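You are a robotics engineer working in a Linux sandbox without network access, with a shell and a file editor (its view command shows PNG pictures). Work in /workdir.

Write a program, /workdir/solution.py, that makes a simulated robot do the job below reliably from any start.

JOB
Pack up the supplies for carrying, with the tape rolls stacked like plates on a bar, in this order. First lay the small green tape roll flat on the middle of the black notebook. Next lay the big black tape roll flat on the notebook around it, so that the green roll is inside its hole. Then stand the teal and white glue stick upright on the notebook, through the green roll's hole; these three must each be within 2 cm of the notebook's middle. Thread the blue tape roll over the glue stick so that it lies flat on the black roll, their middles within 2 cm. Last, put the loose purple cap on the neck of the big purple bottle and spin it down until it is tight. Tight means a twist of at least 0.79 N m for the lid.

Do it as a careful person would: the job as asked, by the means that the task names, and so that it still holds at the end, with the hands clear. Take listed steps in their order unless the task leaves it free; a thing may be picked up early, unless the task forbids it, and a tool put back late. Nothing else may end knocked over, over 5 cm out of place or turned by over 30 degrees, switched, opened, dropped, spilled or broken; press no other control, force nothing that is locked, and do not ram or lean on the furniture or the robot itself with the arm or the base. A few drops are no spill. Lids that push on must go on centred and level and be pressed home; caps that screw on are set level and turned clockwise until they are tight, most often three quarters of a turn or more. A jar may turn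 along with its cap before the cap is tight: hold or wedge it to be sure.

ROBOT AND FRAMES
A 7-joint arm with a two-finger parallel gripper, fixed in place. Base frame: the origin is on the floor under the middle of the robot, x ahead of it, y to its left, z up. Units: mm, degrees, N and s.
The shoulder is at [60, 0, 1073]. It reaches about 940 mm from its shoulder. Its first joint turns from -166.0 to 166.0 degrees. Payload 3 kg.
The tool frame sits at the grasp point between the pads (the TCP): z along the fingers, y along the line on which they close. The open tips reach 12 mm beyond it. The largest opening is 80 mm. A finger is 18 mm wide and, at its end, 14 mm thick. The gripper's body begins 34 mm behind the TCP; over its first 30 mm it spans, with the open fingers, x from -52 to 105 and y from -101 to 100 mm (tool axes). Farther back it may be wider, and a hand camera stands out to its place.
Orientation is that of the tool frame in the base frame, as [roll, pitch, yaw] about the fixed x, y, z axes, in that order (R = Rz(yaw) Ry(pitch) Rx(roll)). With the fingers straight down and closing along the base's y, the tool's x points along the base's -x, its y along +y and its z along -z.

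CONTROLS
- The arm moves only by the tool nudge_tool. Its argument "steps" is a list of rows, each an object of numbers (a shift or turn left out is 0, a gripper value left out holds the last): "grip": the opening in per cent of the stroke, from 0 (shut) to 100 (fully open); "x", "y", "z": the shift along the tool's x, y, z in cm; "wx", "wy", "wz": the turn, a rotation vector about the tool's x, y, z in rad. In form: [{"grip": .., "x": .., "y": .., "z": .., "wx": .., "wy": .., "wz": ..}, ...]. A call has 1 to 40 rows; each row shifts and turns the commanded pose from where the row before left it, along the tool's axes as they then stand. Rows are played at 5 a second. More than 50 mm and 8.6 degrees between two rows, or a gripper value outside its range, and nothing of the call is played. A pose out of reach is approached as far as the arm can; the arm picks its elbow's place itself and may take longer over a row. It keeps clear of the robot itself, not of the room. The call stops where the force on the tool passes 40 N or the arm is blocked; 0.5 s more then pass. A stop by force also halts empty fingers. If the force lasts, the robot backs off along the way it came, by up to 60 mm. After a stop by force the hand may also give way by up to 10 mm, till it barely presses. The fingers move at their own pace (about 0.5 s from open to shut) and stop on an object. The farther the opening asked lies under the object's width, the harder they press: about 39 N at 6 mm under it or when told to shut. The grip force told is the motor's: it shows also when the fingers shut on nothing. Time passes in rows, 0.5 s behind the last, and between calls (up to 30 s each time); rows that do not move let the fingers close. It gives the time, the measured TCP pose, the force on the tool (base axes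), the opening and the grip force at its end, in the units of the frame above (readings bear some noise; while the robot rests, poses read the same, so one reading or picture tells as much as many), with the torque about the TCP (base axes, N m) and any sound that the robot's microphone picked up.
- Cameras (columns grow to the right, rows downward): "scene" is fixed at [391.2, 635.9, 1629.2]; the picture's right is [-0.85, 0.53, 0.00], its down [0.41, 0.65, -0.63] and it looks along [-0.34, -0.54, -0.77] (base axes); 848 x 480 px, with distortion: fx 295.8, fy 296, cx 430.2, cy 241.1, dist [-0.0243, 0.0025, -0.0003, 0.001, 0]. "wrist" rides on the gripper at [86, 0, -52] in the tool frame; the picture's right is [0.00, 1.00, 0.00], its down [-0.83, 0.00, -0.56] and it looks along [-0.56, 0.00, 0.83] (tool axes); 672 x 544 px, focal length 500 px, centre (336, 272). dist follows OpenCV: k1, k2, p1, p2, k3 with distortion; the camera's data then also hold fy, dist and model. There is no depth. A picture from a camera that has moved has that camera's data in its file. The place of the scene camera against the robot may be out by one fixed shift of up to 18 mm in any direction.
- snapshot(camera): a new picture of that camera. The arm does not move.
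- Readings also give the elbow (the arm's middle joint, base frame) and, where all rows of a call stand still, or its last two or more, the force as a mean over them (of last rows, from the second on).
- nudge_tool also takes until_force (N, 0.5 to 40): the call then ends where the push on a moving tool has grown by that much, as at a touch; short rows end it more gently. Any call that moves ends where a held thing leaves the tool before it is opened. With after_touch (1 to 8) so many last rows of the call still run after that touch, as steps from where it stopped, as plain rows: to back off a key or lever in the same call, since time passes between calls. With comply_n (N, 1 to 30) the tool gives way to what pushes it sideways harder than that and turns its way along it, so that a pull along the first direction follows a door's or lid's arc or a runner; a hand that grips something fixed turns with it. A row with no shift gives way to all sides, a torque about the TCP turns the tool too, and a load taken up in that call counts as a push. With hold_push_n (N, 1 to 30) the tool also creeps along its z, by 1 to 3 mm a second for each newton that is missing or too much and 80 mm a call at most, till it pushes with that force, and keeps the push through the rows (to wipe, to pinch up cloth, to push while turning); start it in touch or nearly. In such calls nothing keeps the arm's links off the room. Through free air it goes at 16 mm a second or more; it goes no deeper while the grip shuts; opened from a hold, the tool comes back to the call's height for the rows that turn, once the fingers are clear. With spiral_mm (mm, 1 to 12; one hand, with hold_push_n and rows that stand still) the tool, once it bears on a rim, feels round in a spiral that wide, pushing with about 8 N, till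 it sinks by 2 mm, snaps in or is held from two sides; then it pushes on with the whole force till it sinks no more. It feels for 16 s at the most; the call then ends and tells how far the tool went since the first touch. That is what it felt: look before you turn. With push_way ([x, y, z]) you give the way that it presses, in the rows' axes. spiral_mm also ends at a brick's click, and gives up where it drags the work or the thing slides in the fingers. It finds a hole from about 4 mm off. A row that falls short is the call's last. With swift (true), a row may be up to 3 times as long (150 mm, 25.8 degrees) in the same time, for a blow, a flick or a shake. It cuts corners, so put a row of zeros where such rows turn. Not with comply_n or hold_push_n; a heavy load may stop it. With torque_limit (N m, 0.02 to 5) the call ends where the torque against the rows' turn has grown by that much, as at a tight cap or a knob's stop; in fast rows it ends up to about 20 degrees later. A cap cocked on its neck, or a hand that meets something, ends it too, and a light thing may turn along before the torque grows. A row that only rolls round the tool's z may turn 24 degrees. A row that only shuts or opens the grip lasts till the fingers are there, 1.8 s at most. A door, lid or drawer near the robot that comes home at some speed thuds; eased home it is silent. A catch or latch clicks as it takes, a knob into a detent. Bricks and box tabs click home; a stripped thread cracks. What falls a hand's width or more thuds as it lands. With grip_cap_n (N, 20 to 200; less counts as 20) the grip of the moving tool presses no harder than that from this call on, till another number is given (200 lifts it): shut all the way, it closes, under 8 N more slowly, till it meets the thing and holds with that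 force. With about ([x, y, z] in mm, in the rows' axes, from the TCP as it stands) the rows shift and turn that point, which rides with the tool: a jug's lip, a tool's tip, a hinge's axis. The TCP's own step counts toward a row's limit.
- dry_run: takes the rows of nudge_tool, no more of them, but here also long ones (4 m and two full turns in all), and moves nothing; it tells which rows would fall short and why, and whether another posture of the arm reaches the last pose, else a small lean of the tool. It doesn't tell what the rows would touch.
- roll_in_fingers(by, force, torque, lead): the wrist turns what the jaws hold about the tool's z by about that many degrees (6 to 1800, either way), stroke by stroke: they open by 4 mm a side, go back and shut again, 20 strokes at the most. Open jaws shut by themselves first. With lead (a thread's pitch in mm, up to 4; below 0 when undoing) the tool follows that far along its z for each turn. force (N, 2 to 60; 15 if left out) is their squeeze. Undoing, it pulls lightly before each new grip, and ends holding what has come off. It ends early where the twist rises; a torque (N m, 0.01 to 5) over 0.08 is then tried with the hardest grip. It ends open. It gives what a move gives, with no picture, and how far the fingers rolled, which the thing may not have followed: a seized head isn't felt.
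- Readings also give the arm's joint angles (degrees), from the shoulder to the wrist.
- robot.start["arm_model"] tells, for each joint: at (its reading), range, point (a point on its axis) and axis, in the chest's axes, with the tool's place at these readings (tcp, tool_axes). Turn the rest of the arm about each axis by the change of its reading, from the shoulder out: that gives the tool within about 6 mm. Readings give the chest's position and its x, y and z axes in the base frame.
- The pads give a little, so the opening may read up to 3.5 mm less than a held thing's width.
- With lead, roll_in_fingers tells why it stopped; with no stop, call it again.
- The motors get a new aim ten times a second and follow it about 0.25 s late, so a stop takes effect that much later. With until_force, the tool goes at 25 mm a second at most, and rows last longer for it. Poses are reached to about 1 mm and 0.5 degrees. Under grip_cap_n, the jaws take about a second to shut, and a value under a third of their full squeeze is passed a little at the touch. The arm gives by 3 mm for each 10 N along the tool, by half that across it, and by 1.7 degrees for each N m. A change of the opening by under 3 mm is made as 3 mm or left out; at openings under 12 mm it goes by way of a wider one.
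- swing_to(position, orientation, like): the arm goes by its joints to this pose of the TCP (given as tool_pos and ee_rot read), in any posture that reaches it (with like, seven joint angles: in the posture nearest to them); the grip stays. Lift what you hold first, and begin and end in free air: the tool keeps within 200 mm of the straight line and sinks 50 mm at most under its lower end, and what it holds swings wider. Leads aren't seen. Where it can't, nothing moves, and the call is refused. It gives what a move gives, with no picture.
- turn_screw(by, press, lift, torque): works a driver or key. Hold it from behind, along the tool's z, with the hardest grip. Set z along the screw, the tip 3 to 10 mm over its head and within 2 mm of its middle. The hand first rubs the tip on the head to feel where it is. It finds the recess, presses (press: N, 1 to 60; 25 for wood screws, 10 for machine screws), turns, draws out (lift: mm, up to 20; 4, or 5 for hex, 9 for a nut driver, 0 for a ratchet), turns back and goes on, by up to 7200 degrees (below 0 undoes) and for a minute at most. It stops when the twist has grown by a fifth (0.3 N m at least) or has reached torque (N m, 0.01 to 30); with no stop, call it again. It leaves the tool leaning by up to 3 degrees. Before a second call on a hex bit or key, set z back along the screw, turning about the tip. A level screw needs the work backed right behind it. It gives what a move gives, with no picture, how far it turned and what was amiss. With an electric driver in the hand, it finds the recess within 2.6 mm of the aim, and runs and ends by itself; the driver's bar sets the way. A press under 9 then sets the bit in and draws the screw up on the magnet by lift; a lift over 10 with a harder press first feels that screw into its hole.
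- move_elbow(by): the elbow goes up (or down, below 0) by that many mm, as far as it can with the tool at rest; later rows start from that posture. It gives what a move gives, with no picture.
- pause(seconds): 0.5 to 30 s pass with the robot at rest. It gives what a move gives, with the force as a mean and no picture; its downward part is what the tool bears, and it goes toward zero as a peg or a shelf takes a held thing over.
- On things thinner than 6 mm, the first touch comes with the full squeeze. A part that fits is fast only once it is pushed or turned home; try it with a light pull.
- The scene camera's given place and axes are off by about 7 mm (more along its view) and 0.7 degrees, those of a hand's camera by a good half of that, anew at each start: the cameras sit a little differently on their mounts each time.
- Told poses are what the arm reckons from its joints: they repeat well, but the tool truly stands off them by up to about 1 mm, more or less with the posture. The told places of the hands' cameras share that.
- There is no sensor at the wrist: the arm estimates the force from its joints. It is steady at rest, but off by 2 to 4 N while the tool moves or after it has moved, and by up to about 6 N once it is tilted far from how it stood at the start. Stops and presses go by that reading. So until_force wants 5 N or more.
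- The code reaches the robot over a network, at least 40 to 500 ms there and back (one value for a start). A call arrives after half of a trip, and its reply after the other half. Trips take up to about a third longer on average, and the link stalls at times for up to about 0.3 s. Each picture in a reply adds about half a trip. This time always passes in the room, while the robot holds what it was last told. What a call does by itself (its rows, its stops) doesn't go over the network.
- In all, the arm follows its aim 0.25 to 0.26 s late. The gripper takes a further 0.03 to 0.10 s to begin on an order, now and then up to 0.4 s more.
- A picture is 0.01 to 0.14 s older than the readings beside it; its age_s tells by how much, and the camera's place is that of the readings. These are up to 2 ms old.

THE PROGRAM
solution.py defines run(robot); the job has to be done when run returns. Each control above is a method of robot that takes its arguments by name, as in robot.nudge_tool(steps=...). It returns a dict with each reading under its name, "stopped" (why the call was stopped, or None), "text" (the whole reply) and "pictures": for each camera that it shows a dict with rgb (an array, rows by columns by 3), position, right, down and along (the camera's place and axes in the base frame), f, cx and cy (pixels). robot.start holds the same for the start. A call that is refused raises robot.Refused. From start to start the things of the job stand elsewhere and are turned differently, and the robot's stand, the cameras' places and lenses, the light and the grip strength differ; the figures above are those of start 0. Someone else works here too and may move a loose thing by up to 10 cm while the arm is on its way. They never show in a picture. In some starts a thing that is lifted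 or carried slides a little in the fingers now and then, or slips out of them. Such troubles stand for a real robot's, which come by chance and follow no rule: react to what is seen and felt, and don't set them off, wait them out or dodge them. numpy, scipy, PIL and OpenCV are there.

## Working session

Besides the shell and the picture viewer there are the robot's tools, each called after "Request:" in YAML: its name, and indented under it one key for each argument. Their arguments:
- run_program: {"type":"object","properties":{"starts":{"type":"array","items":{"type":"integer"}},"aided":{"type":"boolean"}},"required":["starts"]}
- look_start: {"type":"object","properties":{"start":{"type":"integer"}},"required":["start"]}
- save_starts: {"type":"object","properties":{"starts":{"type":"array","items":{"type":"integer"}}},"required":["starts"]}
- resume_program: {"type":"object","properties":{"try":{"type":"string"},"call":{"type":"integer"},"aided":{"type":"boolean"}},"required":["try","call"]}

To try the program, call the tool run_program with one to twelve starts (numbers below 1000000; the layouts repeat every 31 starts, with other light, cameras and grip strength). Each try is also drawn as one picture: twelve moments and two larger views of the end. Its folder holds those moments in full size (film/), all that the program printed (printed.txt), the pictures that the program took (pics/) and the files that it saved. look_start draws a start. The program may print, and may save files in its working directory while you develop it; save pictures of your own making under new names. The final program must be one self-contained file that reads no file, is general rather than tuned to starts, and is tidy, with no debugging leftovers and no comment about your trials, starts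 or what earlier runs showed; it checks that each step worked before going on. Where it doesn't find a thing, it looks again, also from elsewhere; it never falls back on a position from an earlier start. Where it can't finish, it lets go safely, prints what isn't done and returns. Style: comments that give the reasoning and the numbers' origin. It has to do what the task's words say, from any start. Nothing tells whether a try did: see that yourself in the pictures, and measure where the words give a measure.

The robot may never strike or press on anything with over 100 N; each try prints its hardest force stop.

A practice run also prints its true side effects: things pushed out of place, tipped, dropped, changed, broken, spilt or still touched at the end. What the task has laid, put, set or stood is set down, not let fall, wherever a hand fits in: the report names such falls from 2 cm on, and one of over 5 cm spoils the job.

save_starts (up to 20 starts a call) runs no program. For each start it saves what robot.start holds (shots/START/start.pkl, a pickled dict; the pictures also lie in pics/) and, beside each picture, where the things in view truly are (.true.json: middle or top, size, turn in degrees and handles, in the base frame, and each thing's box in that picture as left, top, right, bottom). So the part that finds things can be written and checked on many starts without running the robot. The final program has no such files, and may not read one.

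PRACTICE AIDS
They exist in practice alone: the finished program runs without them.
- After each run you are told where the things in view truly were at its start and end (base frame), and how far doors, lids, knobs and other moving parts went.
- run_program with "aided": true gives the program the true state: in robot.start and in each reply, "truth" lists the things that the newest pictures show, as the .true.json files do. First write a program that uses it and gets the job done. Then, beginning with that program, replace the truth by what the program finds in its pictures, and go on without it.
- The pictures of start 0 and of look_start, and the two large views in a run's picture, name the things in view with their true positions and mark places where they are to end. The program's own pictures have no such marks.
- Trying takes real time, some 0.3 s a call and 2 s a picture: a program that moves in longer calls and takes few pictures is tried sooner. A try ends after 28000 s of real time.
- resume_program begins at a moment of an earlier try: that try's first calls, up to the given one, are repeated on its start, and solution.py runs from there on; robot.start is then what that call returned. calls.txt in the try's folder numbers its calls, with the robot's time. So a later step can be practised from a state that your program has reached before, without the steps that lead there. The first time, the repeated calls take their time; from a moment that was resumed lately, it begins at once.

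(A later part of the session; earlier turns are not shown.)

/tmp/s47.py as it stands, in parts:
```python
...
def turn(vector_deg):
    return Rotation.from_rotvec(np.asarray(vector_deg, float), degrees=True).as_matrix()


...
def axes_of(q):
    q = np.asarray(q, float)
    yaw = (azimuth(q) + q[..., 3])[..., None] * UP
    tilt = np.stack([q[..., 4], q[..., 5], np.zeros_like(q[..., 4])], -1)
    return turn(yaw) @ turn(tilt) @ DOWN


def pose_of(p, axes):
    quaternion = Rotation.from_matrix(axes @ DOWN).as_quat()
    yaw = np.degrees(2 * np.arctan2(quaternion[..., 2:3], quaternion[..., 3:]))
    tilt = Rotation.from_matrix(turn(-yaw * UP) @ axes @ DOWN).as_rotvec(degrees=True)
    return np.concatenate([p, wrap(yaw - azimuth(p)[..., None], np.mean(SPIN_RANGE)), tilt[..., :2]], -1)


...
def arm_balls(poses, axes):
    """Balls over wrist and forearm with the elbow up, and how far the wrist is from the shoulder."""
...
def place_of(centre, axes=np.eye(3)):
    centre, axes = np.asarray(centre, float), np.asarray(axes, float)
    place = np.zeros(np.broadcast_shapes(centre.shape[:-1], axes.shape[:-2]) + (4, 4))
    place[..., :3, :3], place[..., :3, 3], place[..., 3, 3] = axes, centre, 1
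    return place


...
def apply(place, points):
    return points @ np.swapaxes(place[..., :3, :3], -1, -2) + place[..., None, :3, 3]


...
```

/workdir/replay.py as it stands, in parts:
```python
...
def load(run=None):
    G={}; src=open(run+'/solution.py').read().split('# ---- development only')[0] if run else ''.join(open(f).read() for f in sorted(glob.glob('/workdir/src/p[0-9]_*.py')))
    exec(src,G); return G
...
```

```bash
cd /workdir && cat src/p4_job.py
```

```text
# How each thing is taken, in mm: the TCP's distance from its axis and depth under its top, the opening on the way
# down, the width to be expected, and the opening to let go. The big rolls are wider than the hand opens, so they are
# taken by the wall. Depths are as great as the counter, the green roll inside the black one, and the glue stick
# under the palm allow.
Grip = collections.namedtuple('Grip', 'aside depth opening width release')
GRIPS = {'green': Grip(0, 4, 80, 61, 76), 'black': Grip(47.7, 12, 42, 19, 33), 'glue': Grip(0, 25, 40, 24, 40),
         'blue': Grip(47, 5, 34, 17, 24), 'cap': Grip(0, 18, 80, 57, 80)}
STACK = ('green', 'black', 'glue', 'blue')
GUIDES = {'green': 'notebook', 'black': 'green', 'glue': 'green', 'blue': 'glue', 'cap': 'mouth'}   # what each is centred on
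HOVER = {'green': 45, 'black': 50, 'glue': 72, 'blue': 72, 'cap': 54}   # 20 mm or more over what it has to pass
WORDS = {'notebook': 'the notebook', 'green': 'the green tape roll', 'black': 'the black tape roll',
         'glue': 'the glue stick', 'blue': 'the blue tape roll', 'mouth': 'the bottle', 'cap': 'the cap'}
PALM = 34.0          # the gripper's body begins this far behind the TCP
TOUCH = 6.0          # N; the force estimate is off by up to 4 N on the move
STIFFNESS = 2.0      # N per mm that the commanded pose lies under the hand
TIGHTEST = -5.0      # mm of clearance that will do: the posts are that much fatter than the things that they cover
SPINS = place_of(np.zeros(3), turn(np.outer(range(0, 360, 12), UP)))   # to a round thing, all these turns are alike


def as_pose(place):
    return pose_of(place[..., :3, 3], place[..., :3, :3])


def poses_for(places, in_hand):
    """The poses of the hand that put a thing, held as `in_hand`, at these places, as far as the wrist turns."""
    poses = as_pose(places @ np.linalg.inv(in_hand))
    return poses[(poses[:, 3] >= SPIN_RANGE[0]) & (poses[:, 3] <= SPIN_RANGE[1]) & (np.hypot(*poses[:, 4:].T) < 72)]


def holds(name, toppled):
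    """The ways to hold a thing, each as its place in the tool frame."""
    grip, top = GRIPS[name], SHAPES[name].height / 2
    if not toppled:
        return [np.linalg.inv(place_of([0, aside, top - grip.depth], turn([0, pitch, 0]) @ DOWN))
                for pitch in range(-28, 29, 4) for aside in {grip.aside, -grip.aside}]
    # It is taken anywhere along its length and from any side, 5 mm short of its axis to spare the fingertips.
    # Being off centre leaves one finger more room.
    ways = [np.linalg.inv(place_of([0, 0, z], turn([0, pitch, 0]) @ DOWN) @ place_of([0, aside, -5]))
            for pitch in range(-180, 180, 6) for z in np.linspace(10 - top, top - 10, 5) for aside in (-4, 0, 4)]
    return [way for way in ways if corners_of(name, way, 0)[:, 2].min() > 2 - PALM]


def loaded_balls(name, in_hand):
    """Balls over the closed hand and both rims of what it holds."""
    shape = SHAPES[name]
    rims = np.vstack([circle(12) * (shape.radius - 9) + end * (shape.height / 2 - 9) * UP for end in (-1, 1)])
    return np.vstack([hand_balls(GRIPS[name].width), np.column_stack([apply(in_hand, rims), np.full(len(rims), 10)])])


class Handler:
    """Looks for, takes, carries and sets down the things on the counter."""

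    def __init__(self, robot):
        self.robot, self.arm = robot, Arm(robot)
        self.dice = np.random.default_rng(0)
        self.mount_error = np.zeros(3)
        self.bench = None
        self.view = None      # the latest picture
        self.held = None      # the name of the thing in the hand,
        self.in_hand = None   # and its place in the tool frame
        self.homes = {}       # where each thing stood on the counter: a spot known to be free and level
        self.stale = set()    # things that may no longer be where they were last seen

    # Moving

    def go(self, *corners, **options):
        if not self.arm.move(*corners, **options):
            raise Trouble(self.arm.reading['stopped'] or 'a pose was out of reach')

    def balls(self):
        return loaded_balls(self.held, self.in_hand) if self.held else hand_balls(self.arm.width)

    def travel(self, goal):
        def toll(poses):
            """A load may slip, so it is kept low and over the counter."""
            height = np.maximum(poses[:, 2] - self.bench.level - 90, 0)
            return 1 + bool(self.held) * (height / 200 + 5 * (self.bench.overhang(poses) > -20))

        self.go(*plan(self.arm.aim, goal, self.balls(), self.bench.posts([self.held]), toll), step=30)
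        self.arm.raise_elbow()

    def feel_down(self, pose, beyond):
        """Lowers the hand to a touch, at most `beyond` mm under the pose; gives how far above the pose that came."""
        if self.arm.move(raised(pose, -beyond), step=4, until_force=TOUCH):
            return None
        return self.arm.aim[2] - pose[2]

    def gaps(self, poses, balls, skip, rise):
        """The clearance of poses that are entered from `rise` mm straight above. Only fingers and load may come down to the counter."""
        if not len(poses):
            return np.zeros(0)
        posts = self.bench.posts(skip, floor=False)
        gaps = [clearance(raised(poses, dz), balls, posts) for dz in np.linspace(0, rise, 4)]
        return np.min(gaps + [clearance(poses, hand_balls(0)[:-4], self.bench.posts(skip)[:1]) + 10], 0)

    def easiest(self, poses, gaps):
        """The index of the pose with most room, least tilt and least turning of the wrist."""
        if not np.any(gaps >= TIGHTEST):
            raise Trouble('there is no room for the hand')
        tilts = np.abs(poses[:, 4:]) @ [1, 0.4] + 0.2 * np.maximum(poses[:, 5], 0)   # pointing outward, the hand reaches farther
        turning = np.abs(poses[:, 3] - self.arm.aim[3]) + np.abs(poses[:, 3] - 20)
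        return int(np.argmax(2 * np.minimum(gaps, 10) + np.minimum(gaps, 25) - tilts - 0.02 * turning))

    # Looking

    def picture(self):
        return self.robot.snapshot(camera='wrist')['pictures']['wrist']

    def look(self):
        self.view = View(self.picture(), self.mount_error, finger_corners(self.arm.width))
        if self.held:
            self.check_load()
            self.view = self.view.without([corners_of(self.held, self.view.tool @ self.in_hand, 4)])
        return self.view

    def check_load(self):
        """Makes sure that the load is still there, and follows it if it has slid down in the fingers."""
        if abs(self.arm.width - GRIPS[self.held].width) > 5:
            raise Trouble(WORDS[self.held] + ' is not properly in the hand')
        shape, place = SHAPES.get('held ' + self.held, SHAPES[self.held]), self.view.tool @ self.in_hand
        slid, match = refine(self.view, shape, place, [0, 0, 9, 0, 0, 0], (7, 4, 2.5), 0.25, prior=0.01)
        # Little of the load is in sight, so only a clearly better fit counts.
        if match > outline_match(self.view, shape, place[None], 2.5, 0.25)[0][0] + 0.15:
            self.in_hand = np.linalg.inv(self.view.tool) @ slid

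    def sweep(self, rings):
        """Pictures from high over the counter, along arcs (radius, bearings) round the robot."""
        pictures = []
        for radius, bearings in rings:
            for bearing in sorted(bearings, reverse=bool(azimuth(self.arm.aim) > np.mean(bearings))):
                # Some 300 mm over the shoulder, the hand is well above the bottle and sees half a metre of counter.
                self.arm.swing(np.array([*(SHOULDER + radius * heading(bearing))[:2], 1500 - 0.31 * radius, 0, 0, 2]))
                pictures.append(self.picture())
        return pictures

    def views_of(self, pictures):
        return [View(picture, self.mount_error, finger_corners(self.arm.width)) for picture in pictures]

    def survey(self):
        self.arm.grip(STROKE)
        near = self.sweep([(390, range(-55, 96, 25))])
        far = self.sweep([(550, range(-40, 81, 30))])
        self.mount_error = calibrate(near + far, self.arm.width)[0]
        views = self.views_of(near + far)
        bench = Bench(views)
        for rings in ((), [(330, range(-92, 110, 25)), (480, range(-80, 100, 25))]):
            views += self.views_of(self.sweep(rings))
            missing = [WORDS[name] for name in WORDS if not bench.find_afar(name, views)]
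            if not missing:
                bench.map_clutter(views)
                self.bench, self.homes = bench, {name: place[:2, 3] for name, place in bench.places.items()}
                return
        raise Trouble('not found: ' + ', '.join(missing))

    def overlook(self, name, spin):
        """Looks at the surroundings of a thing from 330 mm away, with an empty hand."""
        target = self.bench.places[name][:3, 3]
        poses = np.array([[*target, spin, 0, pitch] for pitch in range(-30, 31, 10)], float)
        poses = pose_of(target - axes_of(poses) @ apply(MOUNT, np.array([[0, 0, 330.0]]))[0], axes_of(poses))
        gaps = clearance(poses, self.balls(), self.bench.posts())
        if gaps.max() < MARGIN:
            return False
        self.travel(poses[self.easiest(poses, gaps)])
        return self.bench.find_near(name, self.look()) and (name != 'cap' or self.bench.tell_ends(self.view))

    def hunt(self, name):
        """Finds a thing again: from several sides round where it was, then all over the counter."""
        self.stale.add(name)
        if not any(self.overlook(name, spin) for spin in (0, 90, 170, -80)):
            self.travel(np.array([*(SHOULDER + 390 * heading(azimuth(self.arm.aim)))[:2], 1380, 0, 0, 0]))
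            views = self.views_of(self.sweep([(360, range(-67, 110, 25)), (550, range(-55, 96, 30))]))
            if not self.bench.find_afar(name, views, TILTS[name]):
                raise Trouble('not found: ' + WORDS[name])
        self.stale.discard(name)

    def viewpoint(self, name, pose):
        """A free pose near the given one from which the named thing is in sight past the load."""
        shifts = np.array([(x, y, z) for x in (40, 0, -40, -80) for y in range(-120, 121, 30) for z in (0, 40, 80, 130)])
        poses = pose_of(pose[:3] + shifts @ turn((azimuth(pose) + pose[3]) * UP).T, np.tile(axes_of(pose), (len(shifts), 1, 1)))
        places = self.view.tool @ np.linalg.inv(tool_place(poses)) @ self.bench.places[name]
        shares = outline_match(self.view, SHAPES[name], places, 10)[1]
        gaps = clearance(poses, self.balls(), self.bench.posts([self.held]))
        scores = (100 * np.minimum(shares, 0.6 if name == 'notebook' else 0.9) - np.abs(shifts) @ [0.08, 0.08, 0.15]
                  + 10 * np.minimum(gaps - MARGIN, 0) - np.maximum(self.bench.overhang(poses), 0))
        return poses[np.argmax(scores)]

    # Taking and setting down

    def goal(self, name):
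        """Where the thing is to end. A cap's rim comes to rest 3.5 mm under the mouth."""
        guide = self.bench.places[GUIDES[name]][:3, 3]
        foot = guide[2] - 3.5 if name == 'cap' else self.bench.level + SUPPORTS[3 if name == 'blue' else 1]
        return place_of([*guide[:2], foot + SHAPES[name].height / 2])

    def placings(self, name, in_hand, home_tilt=None):
        """The poses that put the thing at its goal, or else at its home with the given tilt, and their clearances."""
        if home_tilt is None:
            # The blue roll goes down 9 mm off centre, which leaves the finger in its hole room beside the glue stick.
            places = self.goal(name) @ SPINS @ place_of([0, 9 * np.sign(np.linalg.inv(in_hand)[1, 3]) * (name == 'blue'), 0])
            skip = (name, 'mouth') if name == 'cap' else STACK[:STACK.index(name) + 1]
        else:
            home = place_of([*self.homes[name], self.bench.resting_level(name, home_tilt)]) @ SPINS
            places = np.vstack([home @ place_of(np.zeros(3), turn([0, tilt, 0])) for tilt in {home_tilt, -home_tilt}])
            skip = (name,)
        poses = poses_for(places, in_hand)
        return poses, self.gaps(poses, loaded_balls(name, in_hand), skip, HOVER[name])

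    def placing(self):
        poses, gaps = self.placings(self.held, self.in_hand)
        return poses[self.easiest(poses, gaps)]

    def choose_grasp(self, name, rise):
        """The pose from which to take a thing. The hold must suit the place that it goes to as well.

        A toppled thing is to be stood on its home; where no hold allows that, it is first laid there on its side."""
        place, toppled = self.bench.places[name], self.bench.toppled(name)
        places, options = squared(place, heading(azimuth(SHOULDER + place[:3, 2]) + 90)) @ SPINS, []
        for in_hand in holds(name, toppled):
            poses = poses_for(places, in_hand)
            poses = poses[np.abs(poses[:, 4]) < 3] if toppled else poses   # both fingertips equally low
            gaps = self.gaps(poses, hand_balls(GRIPS[name].opening), (name,), rise)
            options += [(in_hand, poses, gaps)] * bool(np.any(gaps >= TIGHTEST))
        for home_tilt in (0, 90) if toppled else (None, 0):
            gaps = [np.minimum(gaps, self.placings(name, in_hand, home_tilt)[1].max(initial=-np.inf))
                    for in_hand, _, gaps in options]
            if any(some.max() >= TIGHTEST for some in gaps):
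                poses = np.vstack([poses for _, poses, _ in options])
                return poses[self.easiest(poses, np.concatenate(gaps))]
        raise Trouble('there is no room to take ' + WORDS[name])

    def approach(self, name):
        """Brings the open fingers just over a thing; gives the grasp, or None if the thing is not where it was."""
        grip, place = GRIPS[name], self.bench.places[name]
        low = grip.depth + TIP + 15
        # The way there ends with the tips above the small things, wherever those may stand by now.
        high = max(low + 30, self.bench.level + 125 - (place[2, 3] + SHAPES[name].half_height(tilt_of(place)) - grip.depth))
        grasp = self.choose_grasp(name, high)
        relative = np.linalg.inv(place) @ tool_place(grasp)
        self.arm.grip(grip.opening)
        self.travel(raised(grasp, high))
        for height in (high, low):
            self.go(raised(grasp, height), step=25)
            seen = self.bench.find_near(name, self.look())
            now = squared(self.bench.places[name], place[:3, 1])
            if not seen or np.linalg.norm(now[:3, 3] - place[:3, 3]) > 20 or now[:3, 2] @ place[:3, 2] < np.cos(np.radians(10)):
                self.go(raised(grasp, high))
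                if not seen:
                    self.hunt(name)
                return None
            grasp = as_pose(now @ relative)
        self.go(raised(grasp, low))
        return grasp

    def take(self, name):
        """Grips a thing and lifts it clear of where it stood."""
        for _ in range(4):
            grasp = self.approach(name)
            if grasp is not None:
                break
        else:
            raise Trouble(WORDS[name] + ' is never where it was just seen')
        self.stale.add(name)
        if not self.arm.move(grasp, step=5, until_force=8) and self.arm.aim[2] > grasp[2] + 4:
            raise Trouble('the fingers met something on the way to ' + WORDS[name])
        self.arm.grip(0)
        if abs(self.arm.width - GRIPS[name].width) > 5:
            raise Trouble('the fingers missed ' + WORDS[name])
        place = self.bench.places[name]
        if self.bench.on_counter(name):
            self.homes[name] = place[:2, 3]
        gripped = squared(np.linalg.inv(tool_place(self.arm.measured())) @ place, [0, 1, 0])
        if not GRIPS[name].aside:   # the closing fingers have centred it
            gripped[1, 3] = 0
        self.held, self.in_hand = name, gripped
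        self.go(raised(grasp, 30), step=10)
        self.look()
        if np.linalg.norm((self.in_hand - gripped)[:3, 3]) > 0.4 * (GRIPS[name].depth + TIP):
            raise Trouble(WORDS[name] + ' slid in the fingers')
        if not self.bench.on_counter(name):   # it must first clear whatever it lay in
            self.go(raised(grasp, HOVER[name]), step=10)

    def let_go(self):
        """Opens the fingers round the thing just set down and draws them out upward."""
        name, self.held = self.held, None
        self.bench.places[name] = tool_place(self.arm.aim) @ self.in_hand
        self.arm.grip(GRIPS[name].release)
        self.go(raised(self.arm.aim, GRIPS[name].depth + TIP + 15), step=10)

    def bring(self):
        """Carries the load until it hovers over its goal, seen afresh; gives the pose that sets it down."""
        name, guide = self.held, GUIDES[self.held]
        for extra in (0, 60, 120):
            before = self.bench.places[guide]
            self.travel(self.viewpoint(guide, raised(self.placing(), HOVER[name] + extra)))
            if self.bench.find_near(guide, self.look()) and flat_distance(before[:3, 3], self.bench.places[guide][:3, 3]) < 20:
                break
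        else:
            self.stale.add(guide)
            raise Trouble(WORDS[guide] + ' is not where it was')
        before = self.bench.places[guide]
        self.travel(raised(self.placing(), HOVER[name]))
        self.look()
        # Where the load does not hide it, the guide is measured once more from here.
        if self.bench.share_in_sight(guide, self.view) > 0.5 and not (
                self.bench.find_near(guide, self.view) and flat_distance(before[:3, 3], self.bench.places[guide][:3, 3]) < 20):
            self.stale.add(guide)
            raise Trouble(WORDS[guide] + ' is not where it was')
        pose = self.placing()
        self.go(raised(pose, HOVER[name]))
        return pose

    def put_back(self):
        """Sets the load down on its home: upright if the hold allows, else on its side."""
        poses, gaps = self.placings(self.held, self.in_hand, 0)
        if not np.any(gaps >= TIGHTEST):
            poses, gaps = self.placings(self.held, self.in_hand, 90)
            gaps = np.minimum(gaps, self.dice.uniform(0, 25, len(gaps)))   # turned anew, it offers other holds
        pose = poses[self.easiest(poses, gaps)]
        if np.abs(pose - self.arm.aim)[[0, 1, 4, 5]].max() > 10:
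            self.travel(raised(pose, HOVER[self.held]))
        self.go(np.array([*pose[:2], self.arm.aim[2], *pose[3:]]))
        self.feel_down(pose, 15)
        self.let_go()
```

```bash
cd /workdir && cat src/p5_run.py; cat src/dev_tail.py; cat devlog.py; cat score.py; cat mkstate.py; cat fk.py
```

```text
TIGHT = 0.79       # N m, as the job asks
SEAL = 0.046       # N m that the twist grows for each degree past the cap's seat
FOOTING = 0.0133   # N m of twist that the counter holds for each newton with which the bottle bears on it
WEIGHT = 17.0      # N, of the full bottle
SPAN = 14.0        # degrees each way in a stroke, so that a bottle that turns along stays within the 30 allowed


class Job(Handler):
    """The steps of the job, each checked before the next."""

    def __init__(self, robot):
        super().__init__(robot)
        self.placed = []   # the things that the hand has set down in the stack
        self.capped = self.reviewed = False
        self.twist = 0.0   # N m that the cap is reckoned to hold
        self.push = 33.0   # N on the cap; calls stop at 40 N, and the force swings by some 6 N in swift rows

    def in_place(self, name):
        """Flat, at its height and near the middle, a thing can only be round or inside the others as it should.

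        The job allows 20 mm; the green roll gets less, since the others are centred on it."""
        place, middle = self.bench.places[name], self.bench.places['black' if name == 'blue' else 'notebook']
        return (tilt_of(place) < 6 and abs(place[2, 3] - self.goal(name)[2, 3]) < 7
                and flat_distance(place[:3, 3], middle[:3, 3]) < (18 if 'black' in self.placed + [name] else 12))

    def astray(self, name):
        """Tells whether a thing has toppled, or lies on the notebook or the stack without having been set down there."""
        near = flat_distance(self.bench.places[name][:3, 3], self.bench.places['notebook'][:3, 3]) < 150
        return (name not in self.placed + ['cap'] * self.capped
                and (self.bench.toppled(name) or (near and not self.bench.on_counter(name))))

    def set_down(self, name):
        """Takes a thing to its goal, and lets go only once it is felt to stand at the right height."""
        self.take(name)
        for _ in range(2):
            pose = self.bring()
            if name in STACK and not all(map(self.in_place, self.placed)):
                raise Trouble('the stack has been disturbed')
            height = self.feel_down(pose, 15)
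            if name == 'cap' and height is not None and height > 20:
                height = self.feel_round(pose)
            if self.arm.width < 5:
                break
            if height is not None and height < 8:
                return self.let_go()
            self.go(raised(pose, HOVER[name]), step=10)
        raise Trouble(WORDS[name] + ' does not go down to its place')

    def stack(self, name):
        self.set_down(name)
        self.go(raised(self.arm.aim, 45))
        if not self.bench.find_near(name, self.look()):
            self.hunt(name)
        self.stale.discard(name)
        if not self.in_place(name):
            raise Trouble(WORDS[name] + ' did not come to lie in its place')
        self.placed.append(name)

    # The cap

    def feel_round(self, pose):
        """The cap has just 1 mm of play on the neck, so from the rim it is felt home; gives its height over the pose."""
        self.arm.play([{}] * 3, hold_push_n=8, spiral_mm=6, push_way=(axes_of(pose).T @ -UP).tolist())
        self.arm.aim = self.arm.measured()
        return self.arm.aim[2] - pose[2]

    def cap_pose(self, height, spins):
        """The least leaning pose on the bottle's axis, `height` mm over the mouth, from which the hand can turn to these spins."""
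        point = self.bench.places['mouth'][:3, 3] + height * UP
        for lean in range(0, 33, 2):
            poses = np.array([[*point, spin, 0, -lean] for spin in spins], float)
            if clearance(poses, hand_balls(STROKE)[:-4], self.bench.posts(('cap', 'mouth'))).min() >= MARGIN:
                return np.array([*point, 0, 0, -lean])
        raise Trouble('the bottle is out of reach')

    def press(self, force):
        """Moves the commanded pose up or down until the hand bears on the cap with this force."""
        for _ in range(5):
            missing = force - self.arm.reading['ft_force'][2]
            if abs(missing) < 1.5:
                break
            self.arm.move(raised(self.arm.aim, -np.clip(missing / STIFFNESS, -15, 7)), step=2)

    def spin_to(self, above, spin):
        self.arm.move(np.array([*above[:2], self.arm.aim[2], spin, *above[4:]]))

    def grip_cap(self, above, spin):
        """Takes the cap with the palm on its top: the palm carries the push and leaves the pads' friction for the twist."""
        self.spin_to(above, spin)
        self.press(12)
        self.arm.grip(0)
        if abs(self.arm.width - GRIPS['cap'].width) > 3:
            self.capped = False
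            self.stale |= {'cap', 'mouth'}
            raise Trouble('the cap is not on the bottle')

    def release_cap(self, above, stood=None):
        """Lets go of the cap. Before that, a bottle that has turned along is turned back; unpressed, it follows."""
        if stood is not None:
            self.press(0)
            self.spin_to(above, stood)
        self.arm.grip(STROKE)
        self.go(np.array([*above[:3], self.arm.aim[3], *above[4:]]))

    def screw_down(self):
        """Turns the cap clockwise, stroke by stroke, till the bottle turns along; then tightens it.

        The arm's own estimate of the torque is too coarse for this, so the camera watches the bottle."""
        top = SHAPES['cap'].height - 3.5
        clear = self.cap_pose(top + TIP + 20, [0])
        self.travel(clear)
        self.go(self.cap_pose(top - PALM + 16, (-SPAN, SPAN + 4)), step=10)
        self.feel_down(self.arm.aim, 30)
        above = raised(self.arm.aim, 3)
        self.go(above)
        views = {}
        for spin in np.linspace(-SPAN, SPAN, 5):
            self.spin_to(above, spin)
            views[spin] = self.look()
        dial = Dial(views)
        for _ in range(int(400 / SPAN)):   # two full turns and more
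            self.grip_cap(above, SPAN)
            self.spin_to(above, -SPAN)
            stood = dial.read(self.look())
            if stood > 3 - SPAN:
                self.release_cap(above, stood)
                break
            self.release_cap(above)
        # The reckoned twist runs high if the cap creeps in the fingers, so there is a fifth to spare, and a second grip.
        for grips in range(4):
            if (grips >= 2 and self.twist > 1.2 * TIGHT) or not self.tighten(above, dial):
                break
        self.go(clear, step=10)
        if self.twist < TIGHT:
            raise Trouble('the cap is not tight yet')

    def tighten(self, above, dial):
        """Tightens the cap further in one grip; tells whether it was on its seat at all.

        The one hand cannot hold the bottle too, so it presses the bottle onto the counter."""
        self.grip_cap(above, 10)
        self.press(self.push)
        self.spin_to(above, -8)
        first = dial.read(self.look())
        if first < -2:
            self.release_cap(above, first)
            return False
        # The bottle has slid, which tells the twist so far. For the rest it is rocked: back from rest, and at once
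        # sharply clockwise. Its inertia adds to the twist at each sharp turn, and the cap keeps what it gains.
        self.twist = max(self.twist, FOOTING * (WEIGHT + self.push))
        axis = np.radians(axes_of(self.arm.aim).T @ UP)
        rows = [dict(zip(('wx', 'wy', 'wz'), map(float, angle * axis))) for angle in (25.5, -25.5, 0)]
        for _ in range(6):
            self.press(self.push)
            if not self.arm.play(rows * 13, swift=True):
                self.push -= 1
                self.arm.aim = self.arm.measured()
                self.spin_to(above, -8)
        last = dial.read(self.look())
        self.twist += SEAL * (first - last)
        self.release_cap(above, last)
        return True

    # The whole

    def step(self):
        """Does what is due next; tells whether anything was."""
        if self.bench is None:
            self.survey()
        for name in sorted(self.stale):
            self.hunt(name)
        while not all(map(self.in_place, self.placed)):
            self.placed.pop()
        astray = [name for name in (*STACK, 'cap') if self.astray(name)]
        if astray:
            self.take(astray[-1])
            self.put_back()
            self.stale |= {'black'} & set(self.placed)   # the rest of the stack is measured anew as it is built on
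        elif len(self.placed) < len(STACK):
            self.stack(STACK[len(self.placed)])
        elif not self.capped:
            self.set_down('cap')
            self.stale.discard('cap')
            self.capped = True
        elif self.twist < TIGHT:
            self.screw_down()
        elif not self.reviewed:   # a last look at what shows of the stack, which also takes the hand clear of everything
            self.stale |= {'glue', 'blue'}
            self.reviewed = True
        else:
            return False
        return True

    def recover(self):
        """Frees the hand after a trouble: a load is put back, and the fingers leave upward."""
        if self.held and self.arm.width > 5:
            try:
                return self.put_back()
            except Trouble:
                if self.held and self.arm.width > 5:
                    self.feel_down(self.arm.aim, 300)
                    return self.let_go()
        if self.held:   # it has dropped, so the search begins under the hand
            below = (tool_place(self.arm.aim) @ self.in_hand)[:2, 3]
            self.bench.places[self.held], self.held = place_of([*below, self.bench.resting_level(self.held)]), None
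        else:
            self.arm.grip(self.arm.width + 10)
        self.arm.move(raised(self.arm.aim, 70), step=15)

    def undone(self):
        steps = [f'{WORDS[name]} is not in its place' for name in STACK if name in self.stale or name not in self.placed]
        return steps + ['the cap is not screwed on tight'] * (self.twist < TIGHT)


def run(robot):
    job, troubles = Job(robot), collections.Counter()
    for _ in range(40):   # the job has eight steps; the rest is for setting things right
        try:
            if not job.step():
                break
        except (Trouble, robot.Refused) as trouble:
            print('Trouble:', trouble)
            troubles[str(trouble)] += 1
            with contextlib.suppress(Trouble, robot.Refused):
                job.recover()
            if troubles[str(trouble)] == 5:
                break
    print('Not done: ' + '; '.join(job.undone()) if job.undone() else 'Done.')


# ---- development only: logging
import sys; sys.path.insert(0,'/workdir')
import devlog; run=devlog.instrument(globals())
import numpy as np, pickle, functools, time, traceback
from dev import Spy, NAMES
np.set_printoptions(precision=1,suppress=True,linewidth=170)
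def instrument(G):
    run0=G['run']; S={}
    def L(*a): print('%4d %6.1f'%(len(S['spy'].log)-1,S['job'].arm.reading['time']),*a,file=S['f'],flush=True)
    def truth(k):
        t=S['spy'].T.get(NAMES['bottle' if k=='mouth' else k])
        if not t: return None
        c=np.array(t['centre'],float)
        if k=='mouth': c[2]+=111.5
        return c,t['tilt']
    def wrap(cls,name,after=None,before=None):
        if not hasattr(cls,name): return
        f=getattr(cls,name)
        def g(self,*a,**k):
            if before: before(self,*a,**k)
            try: r=f(self,*a,**k)
            except G['Trouble'] as e:
                if not getattr(e,'told',0): e.told=1; L('TROUBLE in',name,str(e)[:110])
                raise
            if after: after(self,r,*a,**k)
            return r
        setattr(cls,name,g)
    B,H,J=G['Bench'],G['Handler'],G['Job']
    def found(b,r,name,view):
        p=b.places.get(name); t=truth(name)
        m=G['outline_match'](b.unhidden(view,name,p),G['SHAPES'][name],p[None],1.5,.4) if r and not isinstance(view,list) else [[0],[0]]
        L('  see',name,r,*([p[:3,3],'tilt %.0f m %.2f sh %.2f lvl %.1f'%(G['tilt_of'](p),m[0][0],m[1][0],b.level)] if r else []),*(['err',p[:3,3]-t[0],'ttilt',t[1]] if t and r else [t] if t else []))
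    wrap(B,'find_near',found); wrap(B,'find_afar',found)
    def load(h,r):
        p=h.view.tool@h.in_hand; t=truth(h.held); L('  load',h.held,h.in_hand[:3,3],'tilt %.0f w %.1f'%(G['tilt_of'](p),h.arm.width),*(['err',p[:3,3]-t[0],'ttilt',t[1]] if t else []))
    wrap(H,'check_load',load)
    def elbow(h): return 'elbow %.0f'%np.cross(G['heading'](G['azimuth'](h.arm.aim)),np.array(h.arm.reading['elbow'])-G['SHOULDER'])[2]
    wrap(H,'travel',lambda h,r,g:L('travel',g,elbow(h)))
    wrap(H,'sweep',lambda h,r,g:L('sweep',len(r),elbow(h),h.arm.reading['joint angles']))
    wrap(H,'survey',lambda h,r:L('survey',h.mount_error,h.bench.level))
    def ez(h,r,p,g): S['gap']=g[r]
    wrap(H,'easiest',ez)
    wrap(H,'choose_grasp',lambda h,r,n,*a:L('grasp',n,r,'gap %.0f'%S['gap']))
    wrap(H,'bring',lambda h,r:L('place',h.held,r,'gap %.0f'%S['gap']))
    wrap(H,'feel_down',lambda h,r,*a,**k:L('touch',r if r is None else round(r,1),'z %.1f'%h.arm.aim[2],h.arm.reading['ft_force']))
    for n in ('take','hunt','put_back','let_go','stand_up'): wrap(H,n,before=lambda h,*a,n=n:(L(n.upper(),*[x for x in a if isinstance(x,str)]),setattr(S['spy'],'tag',n+' '+' '.join(x for x in a if isinstance(x,str)))))
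    for n in ('recover','screw_down','tighten','work','stack','set_down'): wrap(J,n,before=lambda h,*a,n=n:L(n.upper()) if n in('recover','screw_down','tighten') else 0)
    def cap(h,r,*a,**k):
        R=h.arm.reading; T=S['spy'].T; d=T.get(NAMES['bottle']); l=T.get('lid')
        L('  cap',sys._getframe(1).f_locals.get('name',''),h.arm.measured(),'F',R['ft_force'],'Tz',R['ft_torque'][2],'w',R['width'],*(['B',d['centre'][:2],d['yaw'],d['tilt'],'lid',l['centre'][2],l['tilt'],'rel',(d['yaw']-l['yaw'])%360] if d and l else []),(R['stopped'] or '')[:50])
    import sys
    for n in ('grip_cap','feel_round'): wrap(J,n,cap)
    def dial(d,r,v):
        h=S['job']; R=h.arm.reading; T=S['spy'].T; b=T.get(NAMES['bottle']); l=T.get('lid'); m=h.arm.measured()
        L('  dial %.2f spin %.1f'%(r,m[3]),'Fz',R['ft_force'][2],'Tz',R['ft_torque'][2],'defl %.1f'%(m[2]-h.arm.aim[2]),'z %.1f'%m[2],*(['Byaw',b['yaw'],'rel',(b['yaw']-l['yaw'])%360] if b and l else []))
    wrap(G['Dial'],'read',dial)
    import os
    mode=open('/workdir/mode.txt').read().split() if os.path.exists('/workdir/mode.txt') else []
    if 'caponly' in mode: J.in_place=lambda h,n:True
    def init(j,r,*a):
        S.update(job=j)
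        if 'caponly' in mode: j.placed=list(G['STACK']); j.reviewed=True
        if 'state' in mode:
            st=pickle.load(open('/workdir/state.pkl','rb'))
            j.bench=B.__new__(B); j.bench.__dict__.update(st.pop('bench')); S['spy'].T.update(st.pop('T',{})); j.__dict__.update(st)
    wrap(J,'__init__',init)
    if 'flipcap' in mode:
        def flip(j):
            if S.get('flipped'): return False
            S['flipped']=1; name='cap'; F=G['place_of'](np.zeros(3),G['turn']([0,180,0])); note=B.note
            def keep(b,n,p,v): note(b,n,p@F if n=='cap' and p[:3,2]@b.places[n][:3,2]<0 else p,v)
            B.note=keep
            j.bench.places[name]=j.bench.places[name]@F
            for k in range(4):
                j.take(name); j.put_back(); L('laid',G['tilt_of'](j.bench.places[name]))
                for spin in (0,90): j.overlook(name,spin)
                if not j.bench.toppled(name): break
            p=j.bench.places[name]
            for dz in (110,50):
                j.travel(np.array([*p[:2,3],930+dz,0,0,0.])); j.look()
            return False
        J.step=flip
    if 'noscrew' in mode: J.screw_down=lambda j:setattr(j,'twist',1)
    if 'nocap' in mode:
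        step=J.step; J.step=lambda j: (len(j.placed)<4 or bool(j.stale)) and step(j)
    def run(robot):
        S['spy']=Spy(robot); S['f']=open('trace.txt','w')
        try: run0(S['spy'])
        finally: S['spy'].save()
    return run
"""score.py runs... : one line per run from log/trace (aided) """
import sys,pickle,glob,re,numpy as np
for d in sys.argv[1:]:
    try: t=open(d+'/trace.txt').read()
    except: print(d,'no trace'); continue
    rels=np.array([float(x) for x in re.findall(r'(?:cap grip_cap|dial) .* rel ([\d.]+)',t)])
    past=np.sum((np.diff(rels)+180)%360-180)-240 if len(rels) else None
    by=np.array([float(x) for x in re.findall(r'Byaw (\S+)',t)]); by=(by-by[0]+180)%360-180 if len(by) else np.zeros(1)
    tr=re.findall(r'^ *(\d+) .*TROUBLE in (.*)',t,re.M)
    print(d[5:],'past',past,'bottle',by.min(),'x',t.count('TIGHTEN'),'|',open(d+'/printed.txt').read().strip().split('\n')[-1][:80],'|',[(a,b[:60]) for a,b in tr])
"""mkstate.py run call : state of the job when it makes call+1"""
from replay import *
run,call=sys.argv[1],int(sys.argv[2])
G0=load(run); homes={}
s0=G0['Handler'].survey
def sv(h): s0(h); homes.update({n:p[:2,3].copy() for n,p in h.bench.places.items()})
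G0['Handler'].survey=sv
job,r=upto(G0,run,call)
st=dict(bench=job.bench.__dict__,mount_error=job.mount_error,held=job.held,in_hand=job.in_hand,stale=job.stale,homes=getattr(job,'homes',homes),capped=job.capped,
        placed=getattr(job,'placed',[n for n in G0['STACK'] if job.in_place(n) and n not in job.stale]),T=r.L[call][2].get('T',{}),twist=job.twist,push=job.push)
pickle.dump(st,open('state.pkl','wb')); print({k:v for k,v in st.items() if k not in('bench','T')})
from replay import *
G=load(); globals().update(G)
def fkpts(M,q):
    T=np.eye(4); pts=[]; axs=[]
    for j,a in zip(M['joints'],q):
        p=np.array(j['point'],float); ax=np.array(j['axis'],float)
        pts.append(apply(T,p[None])[0]); axs.append(T[:3,:3]@ax)
        R=turn(ax*(a-j['at'])); T=T@place_of(p-R@p,R)
    return np.array(pts)+[0,0,1073.2],np.array(axs)
if __name__=='__main__':
    L0=pickle.load(open('runs/047_start36/log.pkl','rb')); M=L0[0][2]['arm_model']; print(M)
```

```bash
cd /workdir; cat capx.py; cat replay.py; cat tb.py; nproc; free -g
```

```text
import sys; sys.path.insert(0,'/workdir')
from dev import *
exec(open('/workdir/src/p1_motion.py').read())
np.set_printoptions(precision=2,suppress=True,linewidth=170)
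class X:
    def __init__(s,robot): s.r=Spy(robot); s.arm=Arm(s.r)
    def rel(s): return (s.r.T['laundry detergent']['yaw']-s.r.T['lid']['yaw'])%360
    def tell(s,t=''):
        R=s.arm.reading; m=s.arm.measured(); d=s.r.T['laundry detergent']
        print(t,'cmd %.1f lag %.2f'%(s.arm.aim[3],m[3]-s.arm.aim[3]),'tilt',m[4:],'F',R['ft_force'],'T',R['ft_torque'],'B',d['centre'][:2],d['yaw'],d['tilt'],'rel',s.rel(),(R['stopped'] or '')[:48])
    def press(s,force):
        for _ in range(6):
            missing=force-s.arm.reading['ft_force'][2]
            if abs(missing)<.7: break
            s.arm.move(raised(s.arm.aim,-np.clip(.9*missing/1.8,-12,5)),step=2)
    def spin(s,a,**k): return s.arm.move(np.array([*s.arm.aim[:3],a,*s.arm.aim[4:]]),**k)
    def fine(s,n=8):
        v=[]
        for i in range(n): s.spin(s.arm.aim[3]+1.37); v.append(s.rel())
        return np.mean(v)
    def ready(s,F=34):
        a=s.arm; a.grip(80); q=a.aim.copy(); q[3:]=[20,0,0]
        a.move(q); a.move(raised(q,-20),step=4,until_force=6); s.z=a.aim[2]; a.grip(0); s.press(F); s.spin(-18); s.tell('slow')
    def rock(s,cyc,F,calls,tag=''):
        a=s.arm; rows=[dict(wz=float(-np.radians(w)),z=float(dz/10)) for w,dz in cyc]*(40//len(cyc)); out=[]
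        for c in range(calls):
            s.press(F); ok=a.play(rows,swift=True); out.append('%d%s'%(s.rel(),'' if ok else '!'+a.reading['stopped'][38:50]))
            if not ok: a.aim=a.measured(); s.spin(-18)
        s.tell(tag+' '+' '.join(out)); s.press(0); s.spin(-18); print('   fine',s.fine()); s.spin(-18)
class Y(X):
    def __init__(s,robot,xy,z):
        super().__init__(robot); s.xy=xy; s.z=z; s.r.snapshot(camera='wrist'); s.tell('begin'); s.byaw=s.r.T['laundry detergent']['yaw']
    def regrip(s,lean=0,spin=10,roll=0):
        a=s.arm; a.grip(80); q=a.measured(); q[:2]=s.xy; q[2]=s.z; a.move(q); q[3:]=[spin,roll,lean]; a.move(q); s.press(12); a.grip(0); s.q=q
    def back(s):
        s.press(0); s.spin(s.arm.aim[3]+wrap(s.byaw-s.r.T['laundry detergent']['yaw']))
    def loosen(s,lean,to):
        for k in range(4):
            if wrap(s.rel()-to)<=0: return
            s.regrip(lean,-10); s.press(33); a=s.arm
            rows=[dict(zip(('wx','wy','wz'),map(float,w*np.radians(axes_of(a.aim).T@UP)))) for w in (-25.5,25.5,0)]*4
            s.spin(0); keep=a.aim.copy()
            if not a.play(rows,swift=True): a.aim=a.measured(); keep[2]=a.aim[2]; a.move(keep)
            s.back()
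    def rock2(s,F,calls,tag,P,seat=0,end=-8):
        a=s.arm; P=[p if isinstance(p,tuple) else (p,0) for p in P]
        rows=[dict(zip(('wx','wy','wz'),map(float,w*np.radians(axes_of(a.aim).T@UP))),z=dz/10) for w,dz in P]*(40//len(P)); out=[]
        s.press(F); s.spin(end); out.append('%d:'%wrap(s.rel()-seat))
        for c in range(calls):
            s.press(F); keep=a.aim.copy(); ok=a.play(rows,swift=True); out.append('%d%s'%(wrap(s.rel()-seat),'' if ok else '!'))
            if not ok: a.aim=a.measured(); keep[2]=a.aim[2]; a.move(keep)
        f=a.reading['ft_force']; B=s.r.T['laundry detergent']; s.press(0); s.spin(-8); print(tag,P and [p[0] for p in P],' '.join(out),'fine %.1f'%wrap(s.fine(6)-seat),'F',f,B['centre'][:2]); s.back()
    def rock3(s,F,calls,tag,P=(25.5,-25.5,0),seat=0,mix=1.0):
        """about a mix of the tool's own axis (1) and the vertical (0)"""
        a=s.arm; out=[]; s.press(F); s.spin(3); mid=a.aim.copy()
        ax=unit(mix*np.array([0,0,-1.])+(1-mix)*(axes_of(mid).T@UP)); rows=[dict(zip(('wx','wy','wz'),map(float,w*np.radians(ax)))) for w in P]*(40//len(P))
        end=pose_of(mid[:3],axes_of(mid)@turn(-12.75*ax)); a.move(end); out.append('%d:'%wrap(s.rel()-seat))
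        for c in range(calls):
            s.press(F); keep=a.aim.copy(); ok=a.play(rows,swift=True); out.append('%d/%d%s'%(wrap(s.rel()-seat),s.r.T['lid']['yaw'],'' if ok else '!'))
            if not ok: a.aim=a.measured(); keep[2]=a.aim[2]; a.move(keep)
        f=a.reading['ft_force']; B=s.r.T['laundry detergent']; s.press(0); mid[2]=a.aim[2]; a.move(mid); s.spin(-8); print(tag,' '.join(out),'fine %.1f'%wrap(s.fine(6)-seat),'F',f,B['centre'][:2],B['tilt']); s.back()
import pickle,glob,sys,numpy as np
sys.path.insert(0,'/workdir')
np.set_printoptions(precision=1,suppress=True,linewidth=170)
class Stop(Exception): pass
class Fake:
    class Refused(Exception): pass
    def __init__(s,run,until=10**9):
        s.L=pickle.load(open(run+'/log.pkl','rb')); s.start=s.L[0][2]; s.i=0; s.until=until
    def __getattr__(s,name):
        def f(**k):
            if s.i>=s.until or s.i+1>=len(s.L): raise Stop()
            n,kk,r=s.L[s.i+1]
            if n!=name:
                if name=='swing_to': raise s.Refused()
                raise Stop('diverged at %d: %s vs %s'%(s.i+1,name,n))
            s.i+=1; return r
        return f
def load(run=None):
    G={}; src=open(run+'/solution.py').read().split('# ---- development only')[0] if run else ''.join(open(f).read() for f in sorted(glob.glob('/workdir/src/p[0-9]_*.py')))
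    exec(src,G); return G
def upto(G,run,until):
    """replays the run; gives the job as it stands when it makes call until+1"""
    r=Fake(run,until); S={}; i0=G['Job'].__init__
    def init(j,rb): i0(j,rb); S['job']=j
    G['Job'].__init__=init
    try: G['run'](r)
    except Stop as e: print('stopped',r.i,e)
    G['Job'].__init__=i0
    return S['job'],r
from replay import *
G=load(); globals().update(G)
L=pickle.load(open('runs/049_start36/log.pkl','rb'))
for i in range(47,59):
    n,k,r=L[i]
    if 'tool_pos' in r: print(i,n,r['tool_pos'],r['ee_rot'],r['ft_force'],r['joint angles'],r['elbow'],[t['centre'] for t in r.get('truth',[]) if t['name']=='laundry detergent'])
st=pickle.load(open('state.pkl','rb')); b=Bench.__new__(Bench); b.__dict__.update(st['bench'])
print(b.places['mouth'])
posts=b.posts(('cap',),False)[:4]; print(posts)
for i in (50,53,56):
    r=L[i][2]; q=pose_of(np.array(r['tool_pos']),Rotation.from_euler('xyz',r['ee_rot'],degrees=True).as_matrix())
    ax=axes_of(q[None]); arm,span=arm_balls(q[None],ax); hb=hand_balls(80)
    c=np.vstack([q[:3]+hb[:,:3]@ax[0].T,arm[0,:,:3]]); rad=np.r_[hb[:,3],arm[0,:,3]]
    aside=np.hypot(c[:,None,0]-posts[:,0],c[:,None,1]-posts[:,1])-posts[:,2]; above=c[:,None,2]-posts[:,3]
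    ap=(np.hypot(np.maximum(aside,0),np.maximum(above,0))+np.minimum(np.maximum(aside,above),0)).min(1)-rad
    print(i,q,'hand',ap[:-9].min(),hb[np.argmin(ap[:-9])],'arm',ap[-9:]); print(arm[0])
2
               total        used        free      shared  buff/cache   available
Mem:               3           0           3           0           0           3
Swap:              0           0           0
```

```bash
cd /workdir && cat > fk.py <<'EOF'
from replay import *
G=load(); globals().update(G)
def fkpts(M,q):
    T=np.eye(4); pts=[]; axs=[]
    for at,p,ax,a in zip(M['at'],M['point'],M['axis'],q):
        p=np.array(p,float); ax=np.array(ax,float)
        pts.append(apply(T,p[None])[0]); axs.append(T[:3,:3]@ax)
        R=turn(ax*(a-at)); T=T@place_of(p-R@p,R)
    return np.array(pts)+[0,0,1073.2],np.array(axs)
if __name__=='__main__':
    L0=pickle.load(open('runs/047_start36/log.pkl','rb')); M=L0[0][2]['arm_model']; print(M)
    L=pickle.load(open('runs/049_start36/log.pkl','rb'))
    for i in (50,53,56):
        r=L[i][2]; q=pose_of(np.array(r['tool_pos']),Rotation.from_euler('xyz',r['ee_rot'],degrees=True).as_matrix())
        P,A=fkpts(M,r['joint angles'])
        arm,span=arm_balls(q[None],axes_of(q[None]))
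        print(i,q,r['joint angles'],r['elbow']); print(np.hstack([P,A*10])); print(arm[0])
EOF
python3 fk.py
```

```text
{'at': [53.33, -14.18, 28.51, 82.56, 7.13, 109.82, 83.54], 'range': [[-164.0, 164.0], [-99.0, 99.0], [-164.0, 164.0], [6.0, 174.0], [-164.0, 164.0], [-33.0, 179.0], [-209.0, 119.0]], 'point': [[60.0, 0.0, 0.0], [60.0, 0.0, 0.0], [13.8, -62.1, 306.4], [24.2, 17.8, 324.1], [51.5, 350.3, 531.3], [51.5, 350.3, 531.3], [61.4, 437.8, 424.3]], 'axis': [[0.0, 0.0, 1.0], [-0.8021, 0.5972, 0.0], [-0.1463, -0.1965, 0.9695], [-0.9812, 0.1535, -0.1169], [0.1058, 0.9348, 0.3391], [-0.9936, 0.1125, -0.0002], [0.0002, 0.0, -1.0]], 'slides': [False, False, False, False, False, False, False], 'tcp': [61.4, 437.8, 324.3], 'tool_axes': [[-1.0, 0.0, -0.0002], [0.0, 1.0, 0.0], [0.0002, 0.0, -1.0]]}
50 [ 257.7  640.3 1027.4   34.4   -0.6  -35.1] [58.0, 14.2, 14.5, 116.1, 39.0, 25.7, -68.1] [125.0, 141.8, 1359.8]
[[  60.     0.  1073.2    0.     0.    10. ]
 [  60.     0.  1073.2   -8.5    5.3    0. ]
 [ 101.1   65.7 1379.6    1.3    2.1    9.7]
 [ 124.6  142.3 1359.9   -9.5    3.1    0.6]
 [ 220.9  476.6 1177.5    2.     7.4   -6.4]
 [ 220.9  476.6 1177.5   -5.9    6.1    5.3]
 [ 273.5  585.4 1109.8   -1.6    5.5   -8.2]]
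[[ 270.9  595.  1094.5   52. ]
 [ 279.8  564.7 1139.5   58. ]
 [ 291.1  526.  1196.7   60. ]
 [ 244.7  460.1 1161.4   62. ]
 [ 186.3  485.8 1190.2   62. ]
 [ 153.8  429.3 1232.2   45. ]
 [ 146.4  361.9 1261.8   50. ]
 [ 170.7  275.8 1277.4   65. ]
 [ 145.   211.7 1317.8   70. ]]
53 [257.4 639.5 987.5  34.9  -0.4 -37.5] [55.1, 18.1, 18.5, 117.2, 48.1, 20.7, -78.5] [137.1, 156.1, 1349.0]
[[  60.     0.  1073.2    0.     0.    10. ]
 [  60.     0.  1073.2   -8.2    5.7    0. ]
 [ 116.2   80.5 1373.6    1.8    2.5    9.5]
 [ 137.3  156.5 1349.2   -9.5    3.     1. ]
 [ 215.9  479.7 1140.5    1.5    7.    -7. ]
 [ 215.9  479.7 1140.5   -4.3    6.8    5.9]
 [ 274.8  581.4 1067.    -1.8    5.8   -7.9]]
[[ 272.1  591.8 1052.6   52. ]
 [ 281.9  559.8 1096.2   58. ]
 [ 294.4  519.  1151.7   60. ]
 [ 245.6  455.2 1115.9   62. ]
 [ 188.7  480.9 1147.5   62. ]
 [ 157.8  428.6 1196.5   45. ]
 [ 151.2  365.3 1231.9   50. ]
 [ 175.7  283.6 1252.2   65. ]
 [ 151.3  224.  1299.6   70. ]]
56 [258.  642.5 941.3  34.3  -0.  -30.9] [58.9, 23.3, 14.6, 115.5, 36.7, 20.2, -68.4] [144.9, 180.0, 1332.0]
[[  60.     0.  1073.2    0.     0.    10. ]
 [  60.     0.  1073.2   -8.6    5.2    0. ]
 [ 124.6  107.  1363.4    2.     3.4    9.2]
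 [ 144.7  180.5 1331.8   -9.5    3.     1. ]
 [ 219.   490.3 1102.2    1.3    6.6   -7.4]
 [ 219.   490.3 1102.2   -5.9    6.5    4.8]
 [ 272.6  593.6 1026.9   -1.5    4.9   -8.6]]
[[ 270.5  602.3 1011.7   52. ]
 [ 278.8  575.3 1058.9   58. ]
 [ 289.4  541.  1118.9   60. ]
 [ 246.4  471.3 1086.7   62. ]
 [ 186.3  496.8 1111.9   62. ]
 [ 156.1  445.9 1162.3   45. ]
 [ 151.7  384.1 1201.8   50. ]
 [ 180.2  304.  1230.    65. ]
 [ 157.2  245.8 1279.9   70. ]]
```

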